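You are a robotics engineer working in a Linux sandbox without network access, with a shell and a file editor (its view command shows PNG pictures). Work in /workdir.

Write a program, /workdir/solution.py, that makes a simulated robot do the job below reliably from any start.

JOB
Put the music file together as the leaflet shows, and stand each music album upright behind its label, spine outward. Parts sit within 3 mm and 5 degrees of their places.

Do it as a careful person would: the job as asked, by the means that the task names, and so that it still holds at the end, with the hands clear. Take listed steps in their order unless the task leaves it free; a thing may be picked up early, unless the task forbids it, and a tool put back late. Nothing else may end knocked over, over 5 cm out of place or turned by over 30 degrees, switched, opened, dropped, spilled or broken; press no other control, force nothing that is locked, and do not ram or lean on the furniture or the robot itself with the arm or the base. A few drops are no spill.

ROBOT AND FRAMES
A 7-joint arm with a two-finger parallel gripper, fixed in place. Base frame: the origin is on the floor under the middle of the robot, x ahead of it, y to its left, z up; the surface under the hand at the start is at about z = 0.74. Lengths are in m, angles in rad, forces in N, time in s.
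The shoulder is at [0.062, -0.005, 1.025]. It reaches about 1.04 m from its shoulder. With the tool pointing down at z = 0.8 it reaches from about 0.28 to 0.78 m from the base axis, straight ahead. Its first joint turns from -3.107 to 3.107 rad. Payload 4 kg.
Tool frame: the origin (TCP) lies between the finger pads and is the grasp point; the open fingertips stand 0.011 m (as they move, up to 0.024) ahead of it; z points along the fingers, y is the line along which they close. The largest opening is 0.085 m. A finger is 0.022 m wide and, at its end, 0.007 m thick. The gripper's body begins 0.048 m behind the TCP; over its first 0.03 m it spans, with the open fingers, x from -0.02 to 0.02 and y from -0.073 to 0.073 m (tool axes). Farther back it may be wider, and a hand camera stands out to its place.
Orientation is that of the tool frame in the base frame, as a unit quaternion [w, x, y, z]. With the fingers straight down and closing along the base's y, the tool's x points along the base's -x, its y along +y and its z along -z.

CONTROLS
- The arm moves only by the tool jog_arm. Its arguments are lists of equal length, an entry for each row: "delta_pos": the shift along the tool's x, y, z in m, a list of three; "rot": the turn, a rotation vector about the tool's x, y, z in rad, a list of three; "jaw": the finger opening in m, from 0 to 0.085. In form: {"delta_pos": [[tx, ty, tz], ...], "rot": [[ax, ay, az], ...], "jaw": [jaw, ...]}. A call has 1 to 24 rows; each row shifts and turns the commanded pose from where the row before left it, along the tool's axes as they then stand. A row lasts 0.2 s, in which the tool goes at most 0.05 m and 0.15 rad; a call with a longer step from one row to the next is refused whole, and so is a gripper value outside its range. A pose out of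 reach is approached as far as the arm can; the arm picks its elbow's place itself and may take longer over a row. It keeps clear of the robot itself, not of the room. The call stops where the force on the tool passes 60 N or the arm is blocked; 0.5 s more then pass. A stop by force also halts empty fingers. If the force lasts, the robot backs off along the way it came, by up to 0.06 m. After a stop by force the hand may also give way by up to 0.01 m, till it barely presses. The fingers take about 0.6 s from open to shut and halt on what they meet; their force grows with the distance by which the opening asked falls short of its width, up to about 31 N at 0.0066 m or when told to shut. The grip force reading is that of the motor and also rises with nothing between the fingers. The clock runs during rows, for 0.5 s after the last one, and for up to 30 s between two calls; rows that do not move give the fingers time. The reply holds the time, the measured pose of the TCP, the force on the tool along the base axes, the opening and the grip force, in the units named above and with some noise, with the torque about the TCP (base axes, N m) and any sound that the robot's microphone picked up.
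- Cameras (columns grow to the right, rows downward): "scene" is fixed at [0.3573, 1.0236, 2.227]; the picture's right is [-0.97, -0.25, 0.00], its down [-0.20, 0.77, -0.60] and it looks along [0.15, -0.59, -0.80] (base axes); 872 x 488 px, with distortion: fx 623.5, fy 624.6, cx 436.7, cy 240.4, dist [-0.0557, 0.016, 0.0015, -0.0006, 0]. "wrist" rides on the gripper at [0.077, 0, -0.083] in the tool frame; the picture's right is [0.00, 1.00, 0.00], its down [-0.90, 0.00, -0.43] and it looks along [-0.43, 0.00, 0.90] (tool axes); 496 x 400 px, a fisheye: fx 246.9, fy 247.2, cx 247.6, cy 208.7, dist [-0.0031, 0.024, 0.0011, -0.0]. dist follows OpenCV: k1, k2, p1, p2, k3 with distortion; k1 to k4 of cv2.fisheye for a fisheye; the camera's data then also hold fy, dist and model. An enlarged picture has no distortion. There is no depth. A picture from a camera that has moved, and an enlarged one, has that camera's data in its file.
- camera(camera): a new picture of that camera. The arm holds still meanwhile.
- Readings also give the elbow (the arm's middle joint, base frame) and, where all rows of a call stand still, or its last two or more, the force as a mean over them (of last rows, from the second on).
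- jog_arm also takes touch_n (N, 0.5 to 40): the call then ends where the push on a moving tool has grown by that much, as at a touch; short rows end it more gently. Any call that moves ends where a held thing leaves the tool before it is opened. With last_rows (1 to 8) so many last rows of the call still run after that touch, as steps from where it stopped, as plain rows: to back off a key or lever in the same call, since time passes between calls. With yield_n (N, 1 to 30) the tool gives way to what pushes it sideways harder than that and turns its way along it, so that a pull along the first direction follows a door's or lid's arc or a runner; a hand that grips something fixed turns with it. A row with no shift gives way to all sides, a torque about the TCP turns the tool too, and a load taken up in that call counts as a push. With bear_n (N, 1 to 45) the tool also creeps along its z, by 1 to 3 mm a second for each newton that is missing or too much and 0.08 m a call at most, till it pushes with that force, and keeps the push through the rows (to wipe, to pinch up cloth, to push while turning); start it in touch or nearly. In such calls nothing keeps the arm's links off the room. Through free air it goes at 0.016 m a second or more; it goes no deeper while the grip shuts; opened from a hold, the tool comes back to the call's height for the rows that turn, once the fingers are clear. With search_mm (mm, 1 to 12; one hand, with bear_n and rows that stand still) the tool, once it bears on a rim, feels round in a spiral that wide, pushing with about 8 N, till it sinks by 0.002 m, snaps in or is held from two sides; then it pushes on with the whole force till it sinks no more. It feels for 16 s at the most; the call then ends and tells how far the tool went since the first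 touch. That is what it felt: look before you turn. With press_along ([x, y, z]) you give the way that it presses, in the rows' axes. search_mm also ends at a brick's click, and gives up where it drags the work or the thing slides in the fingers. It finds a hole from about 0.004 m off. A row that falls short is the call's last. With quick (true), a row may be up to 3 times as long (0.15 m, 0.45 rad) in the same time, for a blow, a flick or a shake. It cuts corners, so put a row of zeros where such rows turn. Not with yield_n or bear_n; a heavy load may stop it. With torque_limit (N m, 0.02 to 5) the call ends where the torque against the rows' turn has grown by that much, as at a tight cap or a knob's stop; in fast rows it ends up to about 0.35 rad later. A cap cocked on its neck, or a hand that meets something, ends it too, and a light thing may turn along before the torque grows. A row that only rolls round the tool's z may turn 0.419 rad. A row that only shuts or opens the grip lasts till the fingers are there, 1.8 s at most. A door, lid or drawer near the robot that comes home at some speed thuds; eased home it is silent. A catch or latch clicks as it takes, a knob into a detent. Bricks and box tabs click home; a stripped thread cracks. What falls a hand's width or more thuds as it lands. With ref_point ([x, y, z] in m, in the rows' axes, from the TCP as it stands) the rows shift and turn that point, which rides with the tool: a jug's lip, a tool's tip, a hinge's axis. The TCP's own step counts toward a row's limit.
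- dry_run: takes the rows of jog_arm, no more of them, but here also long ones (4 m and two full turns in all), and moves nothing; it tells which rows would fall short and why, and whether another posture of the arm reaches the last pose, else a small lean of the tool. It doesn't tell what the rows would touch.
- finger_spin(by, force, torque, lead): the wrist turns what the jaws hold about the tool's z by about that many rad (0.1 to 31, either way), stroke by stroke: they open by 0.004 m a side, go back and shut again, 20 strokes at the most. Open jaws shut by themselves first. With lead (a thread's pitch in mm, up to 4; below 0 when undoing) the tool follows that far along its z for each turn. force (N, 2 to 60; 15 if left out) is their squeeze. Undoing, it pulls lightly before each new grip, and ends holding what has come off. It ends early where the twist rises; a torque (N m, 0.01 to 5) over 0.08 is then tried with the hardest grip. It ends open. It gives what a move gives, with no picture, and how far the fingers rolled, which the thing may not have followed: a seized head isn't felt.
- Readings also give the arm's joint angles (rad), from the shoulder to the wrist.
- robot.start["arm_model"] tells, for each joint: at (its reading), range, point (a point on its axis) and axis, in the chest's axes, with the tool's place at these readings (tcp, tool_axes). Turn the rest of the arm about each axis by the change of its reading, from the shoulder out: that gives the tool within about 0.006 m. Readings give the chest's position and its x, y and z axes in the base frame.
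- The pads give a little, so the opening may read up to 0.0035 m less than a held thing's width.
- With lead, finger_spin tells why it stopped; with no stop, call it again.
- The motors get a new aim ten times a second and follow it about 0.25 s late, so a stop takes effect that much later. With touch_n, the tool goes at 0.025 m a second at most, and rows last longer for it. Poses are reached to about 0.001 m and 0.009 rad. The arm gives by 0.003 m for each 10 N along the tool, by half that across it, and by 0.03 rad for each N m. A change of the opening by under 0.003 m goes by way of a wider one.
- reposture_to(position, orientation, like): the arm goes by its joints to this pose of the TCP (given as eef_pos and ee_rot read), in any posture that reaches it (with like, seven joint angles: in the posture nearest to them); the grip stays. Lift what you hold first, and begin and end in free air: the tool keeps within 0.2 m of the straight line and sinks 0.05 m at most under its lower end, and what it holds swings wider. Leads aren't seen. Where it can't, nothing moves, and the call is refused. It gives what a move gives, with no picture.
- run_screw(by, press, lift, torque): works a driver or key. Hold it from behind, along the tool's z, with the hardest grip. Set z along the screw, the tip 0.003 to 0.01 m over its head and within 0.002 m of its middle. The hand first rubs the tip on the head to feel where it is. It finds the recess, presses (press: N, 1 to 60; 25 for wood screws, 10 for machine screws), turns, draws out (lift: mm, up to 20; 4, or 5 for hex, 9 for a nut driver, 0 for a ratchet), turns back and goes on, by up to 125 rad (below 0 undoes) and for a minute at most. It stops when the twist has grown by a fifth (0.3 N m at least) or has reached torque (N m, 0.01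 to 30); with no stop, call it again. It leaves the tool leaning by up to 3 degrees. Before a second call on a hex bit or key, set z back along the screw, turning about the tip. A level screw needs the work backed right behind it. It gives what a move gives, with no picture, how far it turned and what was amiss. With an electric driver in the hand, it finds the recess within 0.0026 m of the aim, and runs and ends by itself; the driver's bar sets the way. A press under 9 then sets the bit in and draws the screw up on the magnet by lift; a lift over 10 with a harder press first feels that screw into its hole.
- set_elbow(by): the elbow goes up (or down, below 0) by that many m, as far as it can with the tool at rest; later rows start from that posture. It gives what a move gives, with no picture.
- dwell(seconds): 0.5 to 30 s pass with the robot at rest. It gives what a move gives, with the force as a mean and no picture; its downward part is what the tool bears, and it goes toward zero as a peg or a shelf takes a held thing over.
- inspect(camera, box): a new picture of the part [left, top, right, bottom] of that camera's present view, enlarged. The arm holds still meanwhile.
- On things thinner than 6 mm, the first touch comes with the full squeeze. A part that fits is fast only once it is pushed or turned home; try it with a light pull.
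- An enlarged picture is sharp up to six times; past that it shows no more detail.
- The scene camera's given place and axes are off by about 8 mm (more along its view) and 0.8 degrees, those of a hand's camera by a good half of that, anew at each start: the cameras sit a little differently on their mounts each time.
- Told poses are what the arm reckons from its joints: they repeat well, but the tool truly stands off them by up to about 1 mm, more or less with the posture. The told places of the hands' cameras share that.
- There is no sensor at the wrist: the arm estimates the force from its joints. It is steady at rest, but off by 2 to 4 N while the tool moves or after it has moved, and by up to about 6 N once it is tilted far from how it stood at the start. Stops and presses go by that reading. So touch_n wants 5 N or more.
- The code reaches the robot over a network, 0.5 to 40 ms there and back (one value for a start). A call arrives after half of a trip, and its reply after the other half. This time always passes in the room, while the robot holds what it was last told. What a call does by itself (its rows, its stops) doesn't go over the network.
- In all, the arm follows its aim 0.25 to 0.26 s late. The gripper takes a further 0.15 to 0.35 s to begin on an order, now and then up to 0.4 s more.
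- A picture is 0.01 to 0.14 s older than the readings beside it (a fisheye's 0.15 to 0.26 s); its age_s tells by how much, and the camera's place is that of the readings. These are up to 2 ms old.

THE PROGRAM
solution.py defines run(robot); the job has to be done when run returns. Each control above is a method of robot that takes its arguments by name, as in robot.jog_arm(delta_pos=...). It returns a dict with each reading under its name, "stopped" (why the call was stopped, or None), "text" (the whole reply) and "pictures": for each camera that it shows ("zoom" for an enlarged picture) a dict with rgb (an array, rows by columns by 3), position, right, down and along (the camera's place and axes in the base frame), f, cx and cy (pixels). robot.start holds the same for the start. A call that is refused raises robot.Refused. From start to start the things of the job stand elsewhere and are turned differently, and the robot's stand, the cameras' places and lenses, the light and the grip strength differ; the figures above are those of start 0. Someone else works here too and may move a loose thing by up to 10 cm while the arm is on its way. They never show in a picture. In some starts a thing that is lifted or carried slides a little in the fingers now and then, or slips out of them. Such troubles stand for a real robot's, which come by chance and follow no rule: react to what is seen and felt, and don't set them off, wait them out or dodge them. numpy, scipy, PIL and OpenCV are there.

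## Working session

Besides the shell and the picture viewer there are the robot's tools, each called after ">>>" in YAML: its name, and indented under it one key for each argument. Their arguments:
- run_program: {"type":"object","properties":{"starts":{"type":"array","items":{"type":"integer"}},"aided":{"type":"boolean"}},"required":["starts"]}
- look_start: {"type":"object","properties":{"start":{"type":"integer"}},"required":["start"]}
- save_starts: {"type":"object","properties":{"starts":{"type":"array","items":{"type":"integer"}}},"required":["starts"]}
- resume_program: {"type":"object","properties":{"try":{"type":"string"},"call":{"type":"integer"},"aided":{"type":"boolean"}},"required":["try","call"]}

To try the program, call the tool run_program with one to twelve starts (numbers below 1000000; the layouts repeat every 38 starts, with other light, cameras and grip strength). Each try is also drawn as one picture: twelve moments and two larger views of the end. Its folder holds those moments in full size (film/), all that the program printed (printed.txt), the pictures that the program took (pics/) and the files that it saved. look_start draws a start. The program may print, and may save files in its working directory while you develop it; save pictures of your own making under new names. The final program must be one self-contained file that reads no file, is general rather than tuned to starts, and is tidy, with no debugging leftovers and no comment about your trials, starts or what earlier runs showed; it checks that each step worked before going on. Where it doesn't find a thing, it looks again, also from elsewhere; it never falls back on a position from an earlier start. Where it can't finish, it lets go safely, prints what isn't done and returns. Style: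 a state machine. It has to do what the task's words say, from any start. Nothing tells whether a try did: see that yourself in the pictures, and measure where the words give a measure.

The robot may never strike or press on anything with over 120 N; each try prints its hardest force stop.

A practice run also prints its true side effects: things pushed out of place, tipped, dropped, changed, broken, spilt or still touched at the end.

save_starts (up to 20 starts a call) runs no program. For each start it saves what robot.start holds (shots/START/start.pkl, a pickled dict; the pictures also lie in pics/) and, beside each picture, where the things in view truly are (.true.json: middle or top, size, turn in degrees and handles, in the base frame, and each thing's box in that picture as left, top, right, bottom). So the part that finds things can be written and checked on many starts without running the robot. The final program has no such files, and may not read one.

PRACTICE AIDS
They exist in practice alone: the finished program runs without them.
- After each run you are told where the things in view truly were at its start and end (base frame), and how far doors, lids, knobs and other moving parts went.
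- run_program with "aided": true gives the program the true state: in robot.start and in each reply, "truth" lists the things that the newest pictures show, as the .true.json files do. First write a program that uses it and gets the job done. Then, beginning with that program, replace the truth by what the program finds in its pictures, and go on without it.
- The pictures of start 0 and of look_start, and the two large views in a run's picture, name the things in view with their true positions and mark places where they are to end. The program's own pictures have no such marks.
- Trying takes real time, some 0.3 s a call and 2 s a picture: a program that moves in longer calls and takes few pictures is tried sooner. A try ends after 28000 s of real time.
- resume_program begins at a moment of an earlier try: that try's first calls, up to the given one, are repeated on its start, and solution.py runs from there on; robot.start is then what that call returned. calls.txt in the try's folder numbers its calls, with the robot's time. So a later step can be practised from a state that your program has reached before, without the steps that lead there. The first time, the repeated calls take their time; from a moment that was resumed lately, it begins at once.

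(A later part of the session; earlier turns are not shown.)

>>> run_program:
  starts: [144,146,147,148,149,150,151,152,153,154,155,156]

```text
start 144: the program ran to its end; ended at 1148 s after 775 calls; force stops 0; side effects: none; picture: runs/047_start144/film.png
truly, at the start (base frame, m): mirror panel middle [0.585, 0.438, 0.833], turned 0.0 degrees; file divider middle [0.585, 0.399, 0.815], turned -90.0 degrees; file divider middle [0.585, 0.359, 0.815], turned -90.0 degrees; file divider middle [0.585, 0.319, 0.815], turned -90.0 degrees; file divider middle [0.585, 0.279, 0.815], turned -90.0 degrees; file label middle [0.42, 0.312, 0.784], turned -90.0 degrees; music album middle [0.555, -0.165, 0.827], turned -90.0 degrees; file label middle [0.42, 0.456, 0.784], turned -90.0 degrees; music album middle [0.555, -0.257, 0.827], turned -90.0 degrees; file label middle [0.42, 0.264, 0.784], turned -90.0 degrees; music album middle [0.555, -0.119, 0.827], turned -90.0 degrees; file label middle [0.42, 0.408, 0.784], turned -90.0 degrees; music album middle [0.555, -0.211, 0.827], turned -90.0 degrees; file label middle [0.42, 0.36, 0.784], turned -90.0 degrees; music album middle [0.555, -0.073, 0.827], turned -90.0 degrees; music file middle [0.574, 0.1, 0.818], turned -90.0 degrees
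truly, at the end (base frame, m): mirror panel middle [0.657, 0.101, 0.839], turned 90.0 degrees; file divider middle [0.575, 0.149, 0.821], turned -90.0 degrees; file divider middle [0.576, 0.085, 0.821], turned -90.0 degrees; file divider middle [0.576, 0.053, 0.821], turned -90.0 degrees; file divider middle [0.575, 0.117, 0.821], turned -90.0 degrees; file label middle [0.489, 0.164, 0.826], turned -90.0 degrees; music album middle [0.576, 0.165, 0.864], turned -90.0 degrees; file label middle [0.49, 0.132, 0.826], turned -90.0 degrees; music album middle [0.575, 0.135, 0.864], turned -90.0 degrees; file label middle [0.49, 0.1, 0.826], turned -90.0 degrees; music album middle [0.575, 0.101, 0.864], turned -90.0 degrees; file label middle [0.49, 0.068, 0.826], turned -90.0 degrees; music album middle [0.576, 0.069, 0.864], turned -90.0 degrees; file label middle [0.49, 0.036, 0.826], turned -90.0 degrees; music album middle [0.575, 0.036, 0.864], turned -90.0 degrees; music file middle [0.574, 0.101, 0.818], turned -90.0 degrees
The music file is complete.

start 146: the program ran to its end; ended at 1169 s after 774 calls; force stops 0; side effects: none; picture: runs/047_start146/film.png
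truly, at the start (base frame, m): mirror panel middle [0.585, 0.388, 0.833], turned 0.0 degrees; file divider middle [0.585, 0.348, 0.815], turned -90.0 degrees; file divider middle [0.585, 0.308, 0.815], turned -90.0 degrees; file divider middle [0.585, 0.268, 0.815], turned -90.0 degrees; file divider middle [0.585, 0.228, 0.815], turned -90.0 degrees; file label middle [0.42, 0.262, 0.784], turned -90.0 degrees; music album middle [0.555, -0.215, 0.827], turned -90.0 degrees; file label middle [0.42, 0.406, 0.784], turned -90.0 degrees; music album middle [0.555, -0.307, 0.827], turned -90.0 degrees; file label middle [0.42, 0.214, 0.784], turned -90.0 degrees; music album middle [0.555, -0.169, 0.827], turned -90.0 degrees; file label middle [0.42, 0.358, 0.784], turned -90.0 degrees; music album middle [0.555, -0.261, 0.827], turned -90.0 degrees; file label middle [0.42, 0.31, 0.784], turned -90.0 degrees; music album middle [0.555, -0.123, 0.827], turned -90.0 degrees; book block middle [0.555, -0.215, 0.772], turned -90.0 degrees
truly, at the end (base frame, m): mirror panel middle [0.657, 0.05, 0.839], turned 90.0 degrees; file divider middle [0.574, 0.066, 0.821], turned -90.0 degrees; file divider middle [0.575, 0.001, 0.821], turned -90.0 degrees; file divider middle [0.574, 0.098, 0.821], turned -90.0 degrees; file divider middle [0.575, 0.034, 0.821], turned -90.0 degrees; file label middle [0.489, 0.113, 0.826], turned -90.0 degrees; music album middle [0.576, 0.113, 0.864], turned -90.0 degrees; file label middle [0.488, 0.081, 0.826], turned -90.0 degrees; music album middle [0.573, 0.082, 0.864], turned -90.0 degrees; file label middle [0.489, 0.05, 0.826], turned -90.0 degrees; music album middle [0.574, 0.049, 0.864], turned -90.0 degrees; file label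 middle [0.489, 0.018, 0.826], turned -90.0 degrees; music album middle [0.575, 0.019, 0.864], turned -90.0 degrees; file label middle [0.489, -0.014, 0.826], turned -90.0 degrees; music album middle [0.577, -0.015, 0.864], turned -90.0 degrees; music file middle [0.574, 0.05, 0.818], turned -90.0 degrees
The music file is complete.

start 147: the program ran to its end; ended at 1146 s after 792 calls; force stops 0; side effects: none; picture: runs/047_start147/film.png
truly, at the start (base frame, m): mirror panel middle [0.635, 0.238, 0.833], turned 0.0 degrees; file divider middle [0.635, 0.198, 0.815], turned -90.0 degrees; file divider middle [0.635, 0.158, 0.815], turned -90.0 degrees; file divider middle [0.635, 0.118, 0.815], turned -90.0 degrees; file divider middle [0.635, 0.078, 0.815], turned -90.0 degrees; file label middle [0.47, 0.112, 0.784], turned -90.0 degrees; music album middle [0.605, -0.365, 0.827], turned -90.0 degrees; file label middle [0.47, 0.256, 0.784], turned -90.0 degrees; music album middle [0.605, -0.457, 0.827], turned -90.0 degrees; file label middle [0.47, 0.064, 0.784], turned -90.0 degrees; music album middle [0.605, -0.319, 0.827], turned -90.0 degrees; file label middle [0.47, 0.208, 0.784], turned -90.0 degrees; music album middle [0.605, -0.411, 0.827], turned -90.0 degrees; file label middle [0.47, 0.16, 0.784], turned -90.0 degrees; music album middle [0.605, -0.273, 0.827], turned -90.0 degrees; label strip middle [0.47, 0.16, 0.757], turned 0.0 degrees
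truly, at the end (base frame, m): mirror panel middle [0.706, -0.1, 0.839], turned -90.0 degrees; file divider middle [0.625, -0.052, 0.821], turned -90.0 degrees; file divider middle [0.625, -0.148, 0.821], turned -90.0 degrees; file divider middle [0.624, -0.084, 0.821], turned -90.0 degrees; file divider middle [0.625, -0.116, 0.821], turned -90.0 degrees; file label middle [0.539, -0.036, 0.826], turned -90.0 degrees; music album middle [0.626, -0.036, 0.864], turned -90.0 degrees; file label middle [0.539, -0.068, 0.826], turned -90.0 degrees; music album middle [0.625, -0.068, 0.864], turned -90.0 degrees; file label middle [0.539, -0.1, 0.826], turned -91.0 degrees; music album middle [0.625, -0.101, 0.864], turned -90.0 degrees; file label middle [0.539, -0.132, 0.826], turned -90.0 degrees; music album middle [0.625, -0.133, 0.864], turned -90.0 degrees; file label middle [0.539, -0.164, 0.826], turned -90.0 degrees; music album middle [0.626, -0.165, 0.864], turned -90.0 degrees; music file middle [0.624, -0.1, 0.818], turned -90.0 degrees
check (red album): it does not sit in its place
check (purple album): it does not sit in its place
The music file is complete.

start 148: the program ran to its end; ended at 1154 s after 784 calls; force stops 0; side effects: none; picture: runs/047_start148/film.png
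truly, at the start (base frame, m): mirror panel middle [0.685, 0.338, 0.833], turned 0.0 degrees; file divider middle [0.685, 0.298, 0.815], turned -90.0 degrees; file divider middle [0.685, 0.258, 0.815], turned -90.0 degrees; file divider middle [0.685, 0.218, 0.815], turned -90.0 degrees; file divider middle [0.685, 0.178, 0.815], turned -90.0 degrees; file label middle [0.52, 0.212, 0.784], turned -90.0 degrees; music album middle [0.655, -0.265, 0.827], turned -90.0 degrees; file label middle [0.52, 0.356, 0.784], turned -90.0 degrees; music album middle [0.655, -0.357, 0.827], turned -90.0 degrees; file label middle [0.52, 0.164, 0.784], turned -90.0 degrees; music album middle [0.655, -0.219, 0.827], turned -90.0 degrees; file label middle [0.52, 0.308, 0.784], turned -90.0 degrees; music album middle [0.655, -0.311, 0.827], turned -90.0 degrees; file label middle [0.52, 0.26, 0.784], turned -90.0 degrees; music album middle [0.655, -0.173, 0.827], turned -90.0 degrees; label strip middle [0.52, 0.26, 0.757], turned 0.0 degrees
truly, at the end (base frame, m): mirror panel middle [0.723, -0.001, 0.839], turned 90.0 degrees; file divider middle [0.641, 0.048, 0.821], turned -90.0 degrees; file divider middle [0.641, -0.049, 0.821], turned -90.0 degrees; file divider middle [0.641, 0.015, 0.821], turned -90.0 degrees; file divider middle [0.641, -0.016, 0.821], turned -90.0 degrees; file label middle [0.555, 0.064, 0.826], turned -90.0 degrees; music album middle [0.642, 0.063, 0.864], turned -90.0 degrees; file label middle [0.555, 0.032, 0.826], turned -90.0 degrees; music album middle [0.641, 0.031, 0.864], turned -90.0 degrees; file label middle [0.555, 0.0, 0.826], turned -90.0 degrees; music album middle [0.641, -0.001, 0.864], turned -91.0 degrees; file label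 middle [0.555, -0.032, 0.826], turned -90.0 degrees; music album middle [0.642, -0.033, 0.864], turned -91.0 degrees; file label middle [0.555, -0.064, 0.826], turned -90.0 degrees; music album middle [0.641, -0.065, 0.864], turned -90.0 degrees; music file middle [0.64, 0.0, 0.818], turned -90.0 degrees
The music file is complete.

start 149: the program ran to its end; ended at 1365 s after 1046 calls; force stops 0; side effects: none; picture: runs/047_start149/film.png
truly, at the start (base frame, m): mirror panel middle [0.635, 0.288, 0.833], turned 0.0 degrees; file divider middle [0.635, 0.248, 0.815], turned -90.0 degrees; file divider middle [0.635, 0.208, 0.815], turned -90.0 degrees; file divider middle [0.635, 0.168, 0.815], turned -90.0 degrees; file divider middle [0.635, 0.128, 0.815], turned -90.0 degrees; file label middle [0.47, 0.162, 0.784], turned -90.0 degrees; music album middle [0.605, -0.315, 0.827], turned -90.0 degrees; file label middle [0.47, 0.306, 0.784], turned -90.0 degrees; music album middle [0.605, -0.407, 0.827], turned -90.0 degrees; file label middle [0.47, 0.114, 0.784], turned -90.0 degrees; music album middle [0.605, -0.269, 0.827], turned -90.0 degrees; file label middle [0.47, 0.258, 0.784], turned -90.0 degrees; music album middle [0.605, -0.361, 0.827], turned -90.0 degrees; file label middle [0.47, 0.21, 0.784], turned -90.0 degrees; music album middle [0.605, -0.223, 0.827], turned -90.0 degrees; book block middle [0.605, -0.315, 0.772], turned -90.0 degrees
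truly, at the end (base frame, m): mirror panel middle [0.707, -0.051, 0.839], turned -90.0 degrees; file divider middle [0.625, -0.035, 0.821], turned -90.0 degrees; file divider middle [0.626, -0.099, 0.821], turned -90.0 degrees; file divider middle [0.626, -0.003, 0.821], turned -90.0 degrees; file label middle [0.54, 0.013, 0.826], turned -90.0 degrees; music album middle [0.626, 0.012, 0.864], turned -90.0 degrees; file label middle [0.539, -0.018, 0.826], turned -90.0 degrees; music album middle [0.625, -0.019, 0.864], turned -90.0 degrees; file label middle [0.54, -0.051, 0.826], turned -90.0 degrees; music album middle [0.624, -0.052, 0.864], turned -90.0 degrees; file label middle [0.539, -0.083, 0.826], turned -91.0 degrees; music album middle [0.625, -0.082, 0.864], turned -90.0 degrees; file label middle [0.539, -0.115, 0.826], turned -90.0 degrees; music album middle [0.605, -0.223, 0.827], turned -90.0 degrees; book block middle [0.605, -0.315, 0.772], turned -90.0 degrees; music file middle [0.624, -0.05, 0.818], turned -90.0 degrees
check (purple album): it does not sit in its place
grasp (purple album): stopped in row 3: the force on the tool changed by as much as was asked; the commanded pose now lies on the row's line, as far along as the tool got
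locate (purple album): it is not where it was
locate (purple album): it is not where it was
locate (purple album): it is not where it was
locate (purple album): it is not where it was
locate (purple album): it is not where it was
locate (purple album): it is not where it was
locate (purple album): it is not where it was
locate (purple album): it is not where it was
locate (purple album): it is not where it was
locate (purple album): it is not where it was
locate (purple album): it is not where it was
locate (purple album): it is not where it was
locate (purple album): it is not where it was
Not done: purple album, blue album

start 150: the program ran to its end; ended at 1525 s after 961 calls; force stops 0; side effects: none; picture: runs/047_start150/film.png
truly, at the start (base frame, m): mirror panel middle [0.635, 0.388, 0.833], turned 0.0 degrees; file divider middle [0.635, 0.348, 0.815], turned -90.0 degrees; file divider middle [0.635, 0.308, 0.815], turned -90.0 degrees; file divider middle [0.635, 0.268, 0.815], turned -90.0 degrees; file divider middle [0.635, 0.228, 0.815], turned -90.0 degrees; file label middle [0.47, 0.262, 0.784], turned -90.0 degrees; music album middle [0.605, -0.215, 0.827], turned -90.0 degrees; file label middle [0.47, 0.406, 0.784], turned -90.0 degrees; music album middle [0.605, -0.307, 0.827], turned -90.0 degrees; file label middle [0.47, 0.214, 0.784], turned -90.0 degrees; music album middle [0.605, -0.169, 0.827], turned -90.0 degrees; file label middle [0.47, 0.358, 0.784], turned -90.0 degrees; music album middle [0.605, -0.261, 0.827], turned -90.0 degrees; file label middle [0.47, 0.31, 0.784], turned -90.0 degrees; music album middle [0.605, -0.123, 0.827], turned -90.0 degrees; book block middle [0.605, -0.215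, 0.772], turned -90.0 degrees
truly, at the end (base frame, m): mirror panel middle [0.707, 0.051, 0.839], turned 90.0 degrees; file divider middle [0.625, 0.099, 0.821], turned -90.0 degrees; file divider middle [0.626, 0.002, 0.821], turned -90.0 degrees; file divider middle [0.625, 0.067, 0.821], turned -90.0 degrees; file divider middle [0.625, 0.035, 0.821], turned -90.0 degrees; file label middle [0.539, 0.114, 0.826], turned -90.0 degrees; music album middle [0.626, 0.115, 0.864], turned -90.0 degrees; file label middle [0.539, 0.082, 0.826], turned -91.0 degrees; music album middle [0.626, 0.083, 0.864], turned -90.0 degrees; file label middle [0.539, 0.05, 0.826], turned -91.0 degrees; music album middle [0.626, 0.051, 0.864], turned -90.0 degrees; file label middle [0.54, 0.018, 0.826], turned -90.0 degrees; music album middle [0.625, 0.019, 0.864], turned -90.0 degrees; file label middle [0.54, -0.014, 0.826], turned -90.0 degrees; music album middle [0.626, -0.014, 0.864], turned -90.0 degrees; music file middle [0.624, 0.05, 0.818], turned -90.0 degrees
carry (pink divider): the part left the fingers
carry (red label): the part left the fingers
locate (red label): it is not where it was
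The music file is complete.

start 151: the program ran to its end; ended at 1161 s after 783 calls; force stops 0; side effects: none; picture: runs/047_start151/film.png
truly, at the start (base frame, m): mirror panel middle [0.685, 0.388, 0.833], turned 0.0 degrees; file divider middle [0.685, 0.348, 0.815], turned -90.0 degrees; file divider middle [0.685, 0.308, 0.815], turned -90.0 degrees; file divider middle [0.685, 0.268, 0.815], turned -90.0 degrees; file divider middle [0.685, 0.228, 0.815], turned -90.0 degrees; file label middle [0.52, 0.262, 0.784], turned -90.0 degrees; music album middle [0.655, -0.215, 0.827], turned -90.0 degrees; file label middle [0.52, 0.406, 0.784], turned -90.0 degrees; music album middle [0.655, -0.307, 0.827], turned -90.0 degrees; file label middle [0.52, 0.214, 0.784], turned -90.0 degrees; music album middle [0.655, -0.169, 0.827], turned -90.0 degrees; file label middle [0.52, 0.358, 0.784], turned -90.0 degrees; music album middle [0.655, -0.261, 0.827], turned -90.0 degrees; file label middle [0.52, 0.31, 0.784], turned -90.0 degrees; music album middle [0.655, -0.123, 0.827], turned -90.0 degrees; label strip middle [0.52, 0.31, 0.757], turned 0.0 degrees
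truly, at the end (base frame, m): mirror panel middle [0.722, 0.049, 0.839], turned 90.0 degrees; file divider middle [0.641, 0.097, 0.821], turned -90.0 degrees; file divider middle [0.641, 0.001, 0.821], turned -90.0 degrees; file divider middle [0.64, 0.065, 0.821], turned -90.0 degrees; file divider middle [0.641, 0.033, 0.821], turned -90.0 degrees; file label middle [0.555, 0.114, 0.826], turned -89.0 degrees; music album middle [0.642, 0.113, 0.864], turned -90.0 degrees; file label middle [0.554, 0.082, 0.826], turned -90.0 degrees; music album middle [0.641, 0.081, 0.864], turned -90.0 degrees; file label middle [0.555, 0.049, 0.826], turned -90.0 degrees; music album middle [0.64, 0.047, 0.864], turned -90.0 degrees; file label middle [0.555, 0.018, 0.826], turned -90.0 degrees; music album middle [0.641, 0.018, 0.864], turned -90.0 degrees; file label middle [0.554, -0.014, 0.826], turned -91.0 degrees; music album middle [0.642, -0.015, 0.864], turned -90.0 degrees; music file middle [0.64, 0.05, 0.818], turned -90.0 degrees
The music file is complete.

start 152: the program ran to its end; ended at 1150 s after 774 calls; force stops 0; side effects: none; picture: runs/047_start152/film.png
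truly, at the start (base frame, m): mirror panel middle [0.635, 0.338, 0.833], turned 0.0 degrees; file divider middle [0.635, 0.299, 0.815], turned -90.0 degrees; file divider middle [0.635, 0.259, 0.815], turned -90.0 degrees; file divider middle [0.635, 0.219, 0.815], turned -90.0 degrees; file divider middle [0.635, 0.179, 0.815], turned -90.0 degrees; file label middle [0.47, 0.212, 0.784], turned -90.0 degrees; music album middle [0.605, -0.265, 0.827], turned -90.0 degrees; file label middle [0.47, 0.356, 0.784], turned -90.0 degrees; music album middle [0.605, -0.357, 0.827], turned -90.0 degrees; file label middle [0.47, 0.164, 0.784], turned -90.0 degrees; music album middle [0.605, -0.219, 0.827], turned -90.0 degrees; file label middle [0.47, 0.308, 0.784], turned -90.0 degrees; music album middle [0.605, -0.311, 0.827], turned -90.0 degrees; file label middle [0.47, 0.26, 0.784], turned -90.0 degrees; music album middle [0.605, -0.173, 0.827], turned -90.0 degrees; book block middle [0.605, -0.265, 0.772], turned -90.0 degrees
truly, at the end (base frame, m): mirror panel middle [0.707, 0.0, 0.839], turned 90.0 degrees; file divider middle [0.625, 0.049, 0.821], turned -90.0 degrees; file divider middle [0.626, -0.048, 0.821], turned -90.0 degrees; file divider middle [0.625, 0.017, 0.821], turned -90.0 degrees; file divider middle [0.626, -0.016, 0.821], turned -90.0 degrees; file label middle [0.539, 0.064, 0.826], turned -89.0 degrees; music album middle [0.626, 0.063, 0.864], turned -90.0 degrees; file label middle [0.539, 0.032, 0.826], turned -90.0 degrees; music album middle [0.626, 0.033, 0.864], turned -90.0 degrees; file label middle [0.539, 0.0, 0.826], turned -89.0 degrees; music album middle [0.626, 0.0, 0.864], turned -90.0 degrees; file label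 middle [0.539, -0.032, 0.826], turned -90.0 degrees; music album middle [0.626, -0.032, 0.864], turned -90.0 degrees; file label middle [0.54, -0.064, 0.826], turned -90.0 degrees; music album middle [0.625, -0.065, 0.864], turned -90.0 degrees; music file middle [0.624, 0.0, 0.818], turned -90.0 degrees
The music file is complete.

start 153: the program ran to its end; ended at 1139 s after 774 calls; force stops 0; side effects: none; picture: runs/047_start153/film.png
truly, at the start (base frame, m): mirror panel middle [0.635, 0.288, 0.833], turned 0.0 degrees; file divider middle [0.635, 0.248, 0.815], turned -90.0 degrees; file divider middle [0.635, 0.208, 0.815], turned -90.0 degrees; file divider middle [0.635, 0.168, 0.815], turned -90.0 degrees; file divider middle [0.635, 0.128, 0.815], turned -90.0 degrees; file label middle [0.47, 0.162, 0.784], turned -90.0 degrees; music album middle [0.605, -0.315, 0.827], turned -90.0 degrees; file label middle [0.47, 0.306, 0.784], turned -90.0 degrees; music album middle [0.605, -0.407, 0.827], turned -90.0 degrees; file label middle [0.47, 0.114, 0.784], turned -90.0 degrees; music album middle [0.605, -0.269, 0.827], turned -90.0 degrees; file label middle [0.47, 0.258, 0.784], turned -90.0 degrees; music album middle [0.605, -0.361, 0.827], turned -90.0 degrees; file label middle [0.47, 0.21, 0.784], turned -90.0 degrees; music album middle [0.605, -0.223, 0.827], turned -90.0 degrees; label strip middle [0.47, 0.21, 0.757], turned 0.0 degrees
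truly, at the end (base frame, m): mirror panel middle [0.707, -0.05, 0.839], turned -90.0 degrees; file divider middle [0.624, -0.034, 0.821], turned -90.0 degrees; file divider middle [0.624, -0.098, 0.821], turned -90.0 degrees; file divider middle [0.624, -0.066, 0.821], turned -90.0 degrees; file divider middle [0.625, -0.002, 0.821], turned -90.0 degrees; file label middle [0.539, 0.013, 0.826], turned -90.0 degrees; music album middle [0.626, 0.014, 0.864], turned -90.0 degrees; file label middle [0.539, -0.018, 0.826], turned -90.0 degrees; music album middle [0.626, -0.018, 0.864], turned -90.0 degrees; file label middle [0.539, -0.05, 0.826], turned -90.0 degrees; music album middle [0.625, -0.051, 0.864], turned -90.0 degrees; file label middle [0.539, -0.082, 0.826], turned -90.0 degrees; music album middle [0.625, -0.082, 0.864], turned -90.0 degrees; file label middle [0.538, -0.115, 0.826], turned -90.0 degrees; music album middle [0.625, -0.115, 0.864], turned -90.0 degrees; music file middle [0.624, -0.05, 0.818], turned -90.0 degrees
The music file is complete.

start 154: the program ran to its end; ended at 1196 s after 815 calls; force stops 0; side effects: label strip tipped; file label green on the floor; file label yellow on the floor; file label purple on the floor; file label red on the floor; file label blue on the floor; picture: runs/047_start154/film.png
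truly, at the start (base frame, m): mirror panel middle [0.585, 0.388, 0.833], turned 0.0 degrees; file divider middle [0.585, 0.349, 0.815], turned -90.0 degrees; file divider middle [0.585, 0.309, 0.815], turned -90.0 degrees; file divider middle [0.585, 0.269, 0.815], turned -90.0 degrees; file divider middle [0.585, 0.229, 0.815], turned -90.0 degrees; file label middle [0.42, 0.262, 0.784], turned -90.0 degrees; music album middle [0.555, -0.215, 0.827], turned -90.0 degrees; file label middle [0.42, 0.406, 0.784], turned -90.0 degrees; music album middle [0.555, -0.307, 0.827], turned -90.0 degrees; file label middle [0.42, 0.214, 0.784], turned -90.0 degrees; music album middle [0.555, -0.169, 0.827], turned -90.0 degrees; file label middle [0.42, 0.358, 0.784], turned -90.0 degrees; music album middle [0.555, -0.261, 0.827], turned -90.0 degrees; file label middle [0.42, 0.31, 0.784], turned -90.0 degrees; music album middle [0.555, -0.123, 0.827], turned -90.0 degrees; label strip middle [0.42, 0.31, 0.757], turned 0.0 degrees
truly, at the end (base frame, m): mirror panel middle [0.656, 0.048, 0.839], turned 90.0 degrees; file divider middle [0.576, 0.096, 0.821], turned -90.0 degrees; file divider middle [0.574, 0.185, 1.047], turned -97.0 degrees; file divider middle [0.58, 0.18, 1.048], turned -96.0 degrees; file divider middle [0.568, 0.141, 0.809], turned -94.0 degrees; file label middle [0.42, 0.261, 0.784], turned -90.0 degrees; music album middle [0.555, -0.216, 0.827], turned -90.0 degrees; file label middle [0.42, 0.405, 0.784], turned -90.0 degrees; music album middle [0.555, -0.308, 0.827], turned -90.0 degrees; file label middle [0.42, 0.213, 0.784], turned -90.0 degrees; music album middle [0.555, -0.17, 0.827], turned -90.0 degrees; file label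 middle [0.42, 0.357, 0.784], turned -90.0 degrees; music album middle [0.555, -0.262, 0.827], turned -90.0 degrees; file label middle [0.42, 0.309, 0.784], turned -90.0 degrees; music album middle [0.555, -0.124, 0.827], turned -90.0 degrees; panel block middle [0.472, 0.228, 0.809], turned -96.0 degrees
grasp (copper mirror panel): it has slid too far in the fingers
insert (pink divider): it does not go all the way down
grasp (pink divider): the fingers have not closed on it
grasp (pink divider): the fingers have not closed on it
grasp (pink divider): the fingers have not closed on it
grasp (pink divider): the fingers have not closed on it
grasp (pink divider): the fingers have not closed on it
grasp (pink divider): the fingers have not closed on it
grasp (pink divider): the fingers have not closed on it
grasp (pink divider): the fingers have not closed on it
grasp (pink divider): the fingers have not closed on it
grasp (pink divider): the fingers have not closed on it
grasp (pink divider): the fingers have not closed on it
grasp (pink divider): the fingers have not closed on it
grasp (pink divider): the fingers have not closed on it
grasp (pink divider): the fingers have not closed on it
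grasp (pink divider): the fingers have not closed on it
grasp (pink divider): the fingers have not closed on it
grasp (pink divider): the fingers have not closed on it
grasp (pink divider): the fingers have not closed on it
grasp (pink divider): the fingers have not closed on it
grasp (pink divider): the fingers have not closed on it
grasp (pink divider): the fingers have not closed on it
grasp (pink divider): the fingers have not closed on it
grasp (pink divider): the fingers have not closed on it
grasp (pink divider): the fingers have not closed on it
grasp (pink divider): the fingers have not closed on it
grasp (pink divider): the fingers have not closed on it
grasp (pink divider): the fingers have not closed on it
grasp (pink divider): the fingers have not closed on it
grasp (pink divider): the fingers have not closed on it
grasp (pink divider): the fingers have not closed on it
Not done: pink divider, pink divider, pink divider, green label, yellow label, purple label, red label, blue label, green album, yellow album, purple album, red album, blue album

start 155: the program ran to its end; ended at 1144 s after 781 calls; force stops 0; side effects: none; picture: runs/047_start155/film.png
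truly, at the start (base frame, m): mirror panel middle [0.585, 0.438, 0.833], turned 0.0 degrees; file divider middle [0.585, 0.399, 0.815], turned -90.0 degrees; file divider middle [0.585, 0.359, 0.815], turned -90.0 degrees; file divider middle [0.585, 0.319, 0.815], turned -90.0 degrees; file divider middle [0.585, 0.279, 0.815], turned -90.0 degrees; file label middle [0.42, 0.312, 0.784], turned -90.0 degrees; music album middle [0.555, -0.165, 0.827], turned -90.0 degrees; file label middle [0.42, 0.456, 0.784], turned -90.0 degrees; music album middle [0.555, -0.257, 0.827], turned -90.0 degrees; file label middle [0.42, 0.264, 0.784], turned -90.0 degrees; music album middle [0.555, -0.119, 0.827], turned -90.0 degrees; file label middle [0.42, 0.408, 0.784], turned -90.0 degrees; music album middle [0.555, -0.211, 0.827], turned -90.0 degrees; file label middle [0.42, 0.36, 0.784], turned -90.0 degrees; music album middle [0.555, -0.073, 0.827], turned -90.0 degrees; label strip middle [0.42, 0.36, 0.757], turned 0.0 degrees
truly, at the end (base frame, m): mirror panel middle [0.657, 0.1, 0.839], turned 90.0 degrees; file divider middle [0.574, 0.149, 0.821], turned -90.0 degrees; file divider middle [0.575, 0.084, 0.821], turned -90.0 degrees; file divider middle [0.575, 0.117, 0.821], turned -90.0 degrees; file divider middle [0.575, 0.052, 0.821], turned -90.0 degrees; file label middle [0.489, 0.164, 0.826], turned -90.0 degrees; music album middle [0.576, 0.164, 0.864], turned -90.0 degrees; file label middle [0.489, 0.132, 0.826], turned -90.0 degrees; music album middle [0.575, 0.131, 0.864], turned -90.0 degrees; file label middle [0.489, 0.1, 0.826], turned -90.0 degrees; music album middle [0.575, 0.1, 0.864], turned -90.0 degrees; file label middle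 [0.489, 0.068, 0.826], turned -90.0 degrees; music album middle [0.577, 0.068, 0.864], turned -90.0 degrees; file label middle [0.489, 0.036, 0.826], turned -90.0 degrees; music album middle [0.576, 0.037, 0.864], turned -90.0 degrees; music file middle [0.574, 0.1, 0.818], turned -90.0 degrees
check (green album): it does not sit in its place
The music file is complete.

start 156: the program ran to its end; ended at 1180 s after 789 calls; force stops 0; side effects: none; picture: runs/047_start156/film.png
truly, at the start (base frame, m): mirror panel middle [0.685, 0.288, 0.833], turned 0.0 degrees; file divider middle [0.685, 0.248, 0.815], turned -90.0 degrees; file divider middle [0.685, 0.208, 0.815], turned -90.0 degrees; file divider middle [0.685, 0.168, 0.815], turned -90.0 degrees; file divider middle [0.685, 0.128, 0.815], turned -90.0 degrees; file label middle [0.52, 0.162, 0.784], turned -90.0 degrees; music album middle [0.655, -0.315, 0.827], turned -90.0 degrees; file label middle [0.52, 0.306, 0.784], turned -90.0 degrees; music album middle [0.655, -0.407, 0.827], turned -90.0 degrees; file label middle [0.52, 0.114, 0.784], turned -90.0 degrees; music album middle [0.655, -0.269, 0.827], turned -90.0 degrees; file label middle [0.52, 0.258, 0.784], turned -90.0 degrees; music album middle [0.655, -0.361, 0.827], turned -90.0 degrees; file label middle [0.52, 0.21, 0.784], turned -90.0 degrees; music album middle [0.655, -0.223, 0.827], turned -90.0 degrees; book block middle [0.655, -0.315, 0.772], turned -90.0 degrees
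truly, at the end (base frame, m): mirror panel middle [0.724, -0.051, 0.839], turned -91.0 degrees; file divider middle [0.643, -0.002, 0.821], turned -91.0 degrees; file divider middle [0.643, -0.098, 0.821], turned -91.0 degrees; file divider middle [0.643, -0.066, 0.821], turned -91.0 degrees; file divider middle [0.643, -0.034, 0.821], turned -91.0 degrees; file label middle [0.557, 0.015, 0.826], turned -91.0 degrees; music album middle [0.644, 0.014, 0.864], turned -91.0 degrees; file label middle [0.557, -0.017, 0.826], turned -91.0 degrees; music album middle [0.643, -0.018, 0.864], turned -91.0 degrees; file label middle [0.556, -0.05, 0.826], turned -92.0 degrees; music album middle [0.643, -0.051, 0.864], turned -91.0 degrees; file label middle [0.556, -0.082, 0.826], turned -91.0 degrees; music album middle [0.642, -0.084, 0.864], turned -91.0 degrees; file label middle [0.556, -0.114, 0.826], turned -90.0 degrees; music album middle [0.642, -0.115, 0.864], turned -91.0 degrees; music file middle [0.641, -0.05, 0.818], turned -91.0 degrees
The music file is complete.
```

```bash
cd /workdir; for s in 144 146 147 148 149 150 151 152 153 154 155 156; do stat -c '%y %n' runs/047_start$s/film.png; done; nproc; cat runs/047_start154/calls.txt | sed -n 1,400p | cut -c1-110 | awk 'NR>=60 && NR<=200' | head -5; ls runs/047_start154 runs/047_start154/film
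```

```text
1970-01-01 00:00:00.000000000 +0000 runs/047_start144/film.png
1970-01-01 00:00:00.000000000 +0000 runs/047_start146/film.png
1970-01-01 00:00:00.000000000 +0000 runs/047_start147/film.png
1970-01-01 00:00:00.000000000 +0000 runs/047_start148/film.png
1970-01-01 00:00:00.000000000 +0000 runs/047_start149/film.png
1970-01-01 00:00:00.000000000 +0000 runs/047_start150/film.png
1970-01-01 00:00:00.000000000 +0000 runs/047_start151/film.png
1970-01-01 00:00:00.000000000 +0000 runs/047_start152/film.png
1970-01-01 00:00:00.000000000 +0000 runs/047_start153/film.png
1970-01-01 00:00:00.000000000 +0000 runs/047_start154/film.png
1970-01-01 00:00:00.000000000 +0000 runs/047_start155/film.png
1970-01-01 00:00:00.000000000 +0000 runs/047_start156/film.png
2
60 114.1 s inspect
61 117.9 s jog_arm
62 119.0 s jog_arm
63 119.0 s inspect
64 121.0 s jog_arm
runs/047_start154:
calls.txt
film
film.png
pics
printed.txt
solution.py

runs/047_start154/film:
00_0s.png
01_46s.png
02_111s.png
03_144s.png
04_203s.png
05_287s.png
06_399s.png
07_560s.png
08_777s.png
09_917s.png
10_1073s.png
11_1196s.png
```

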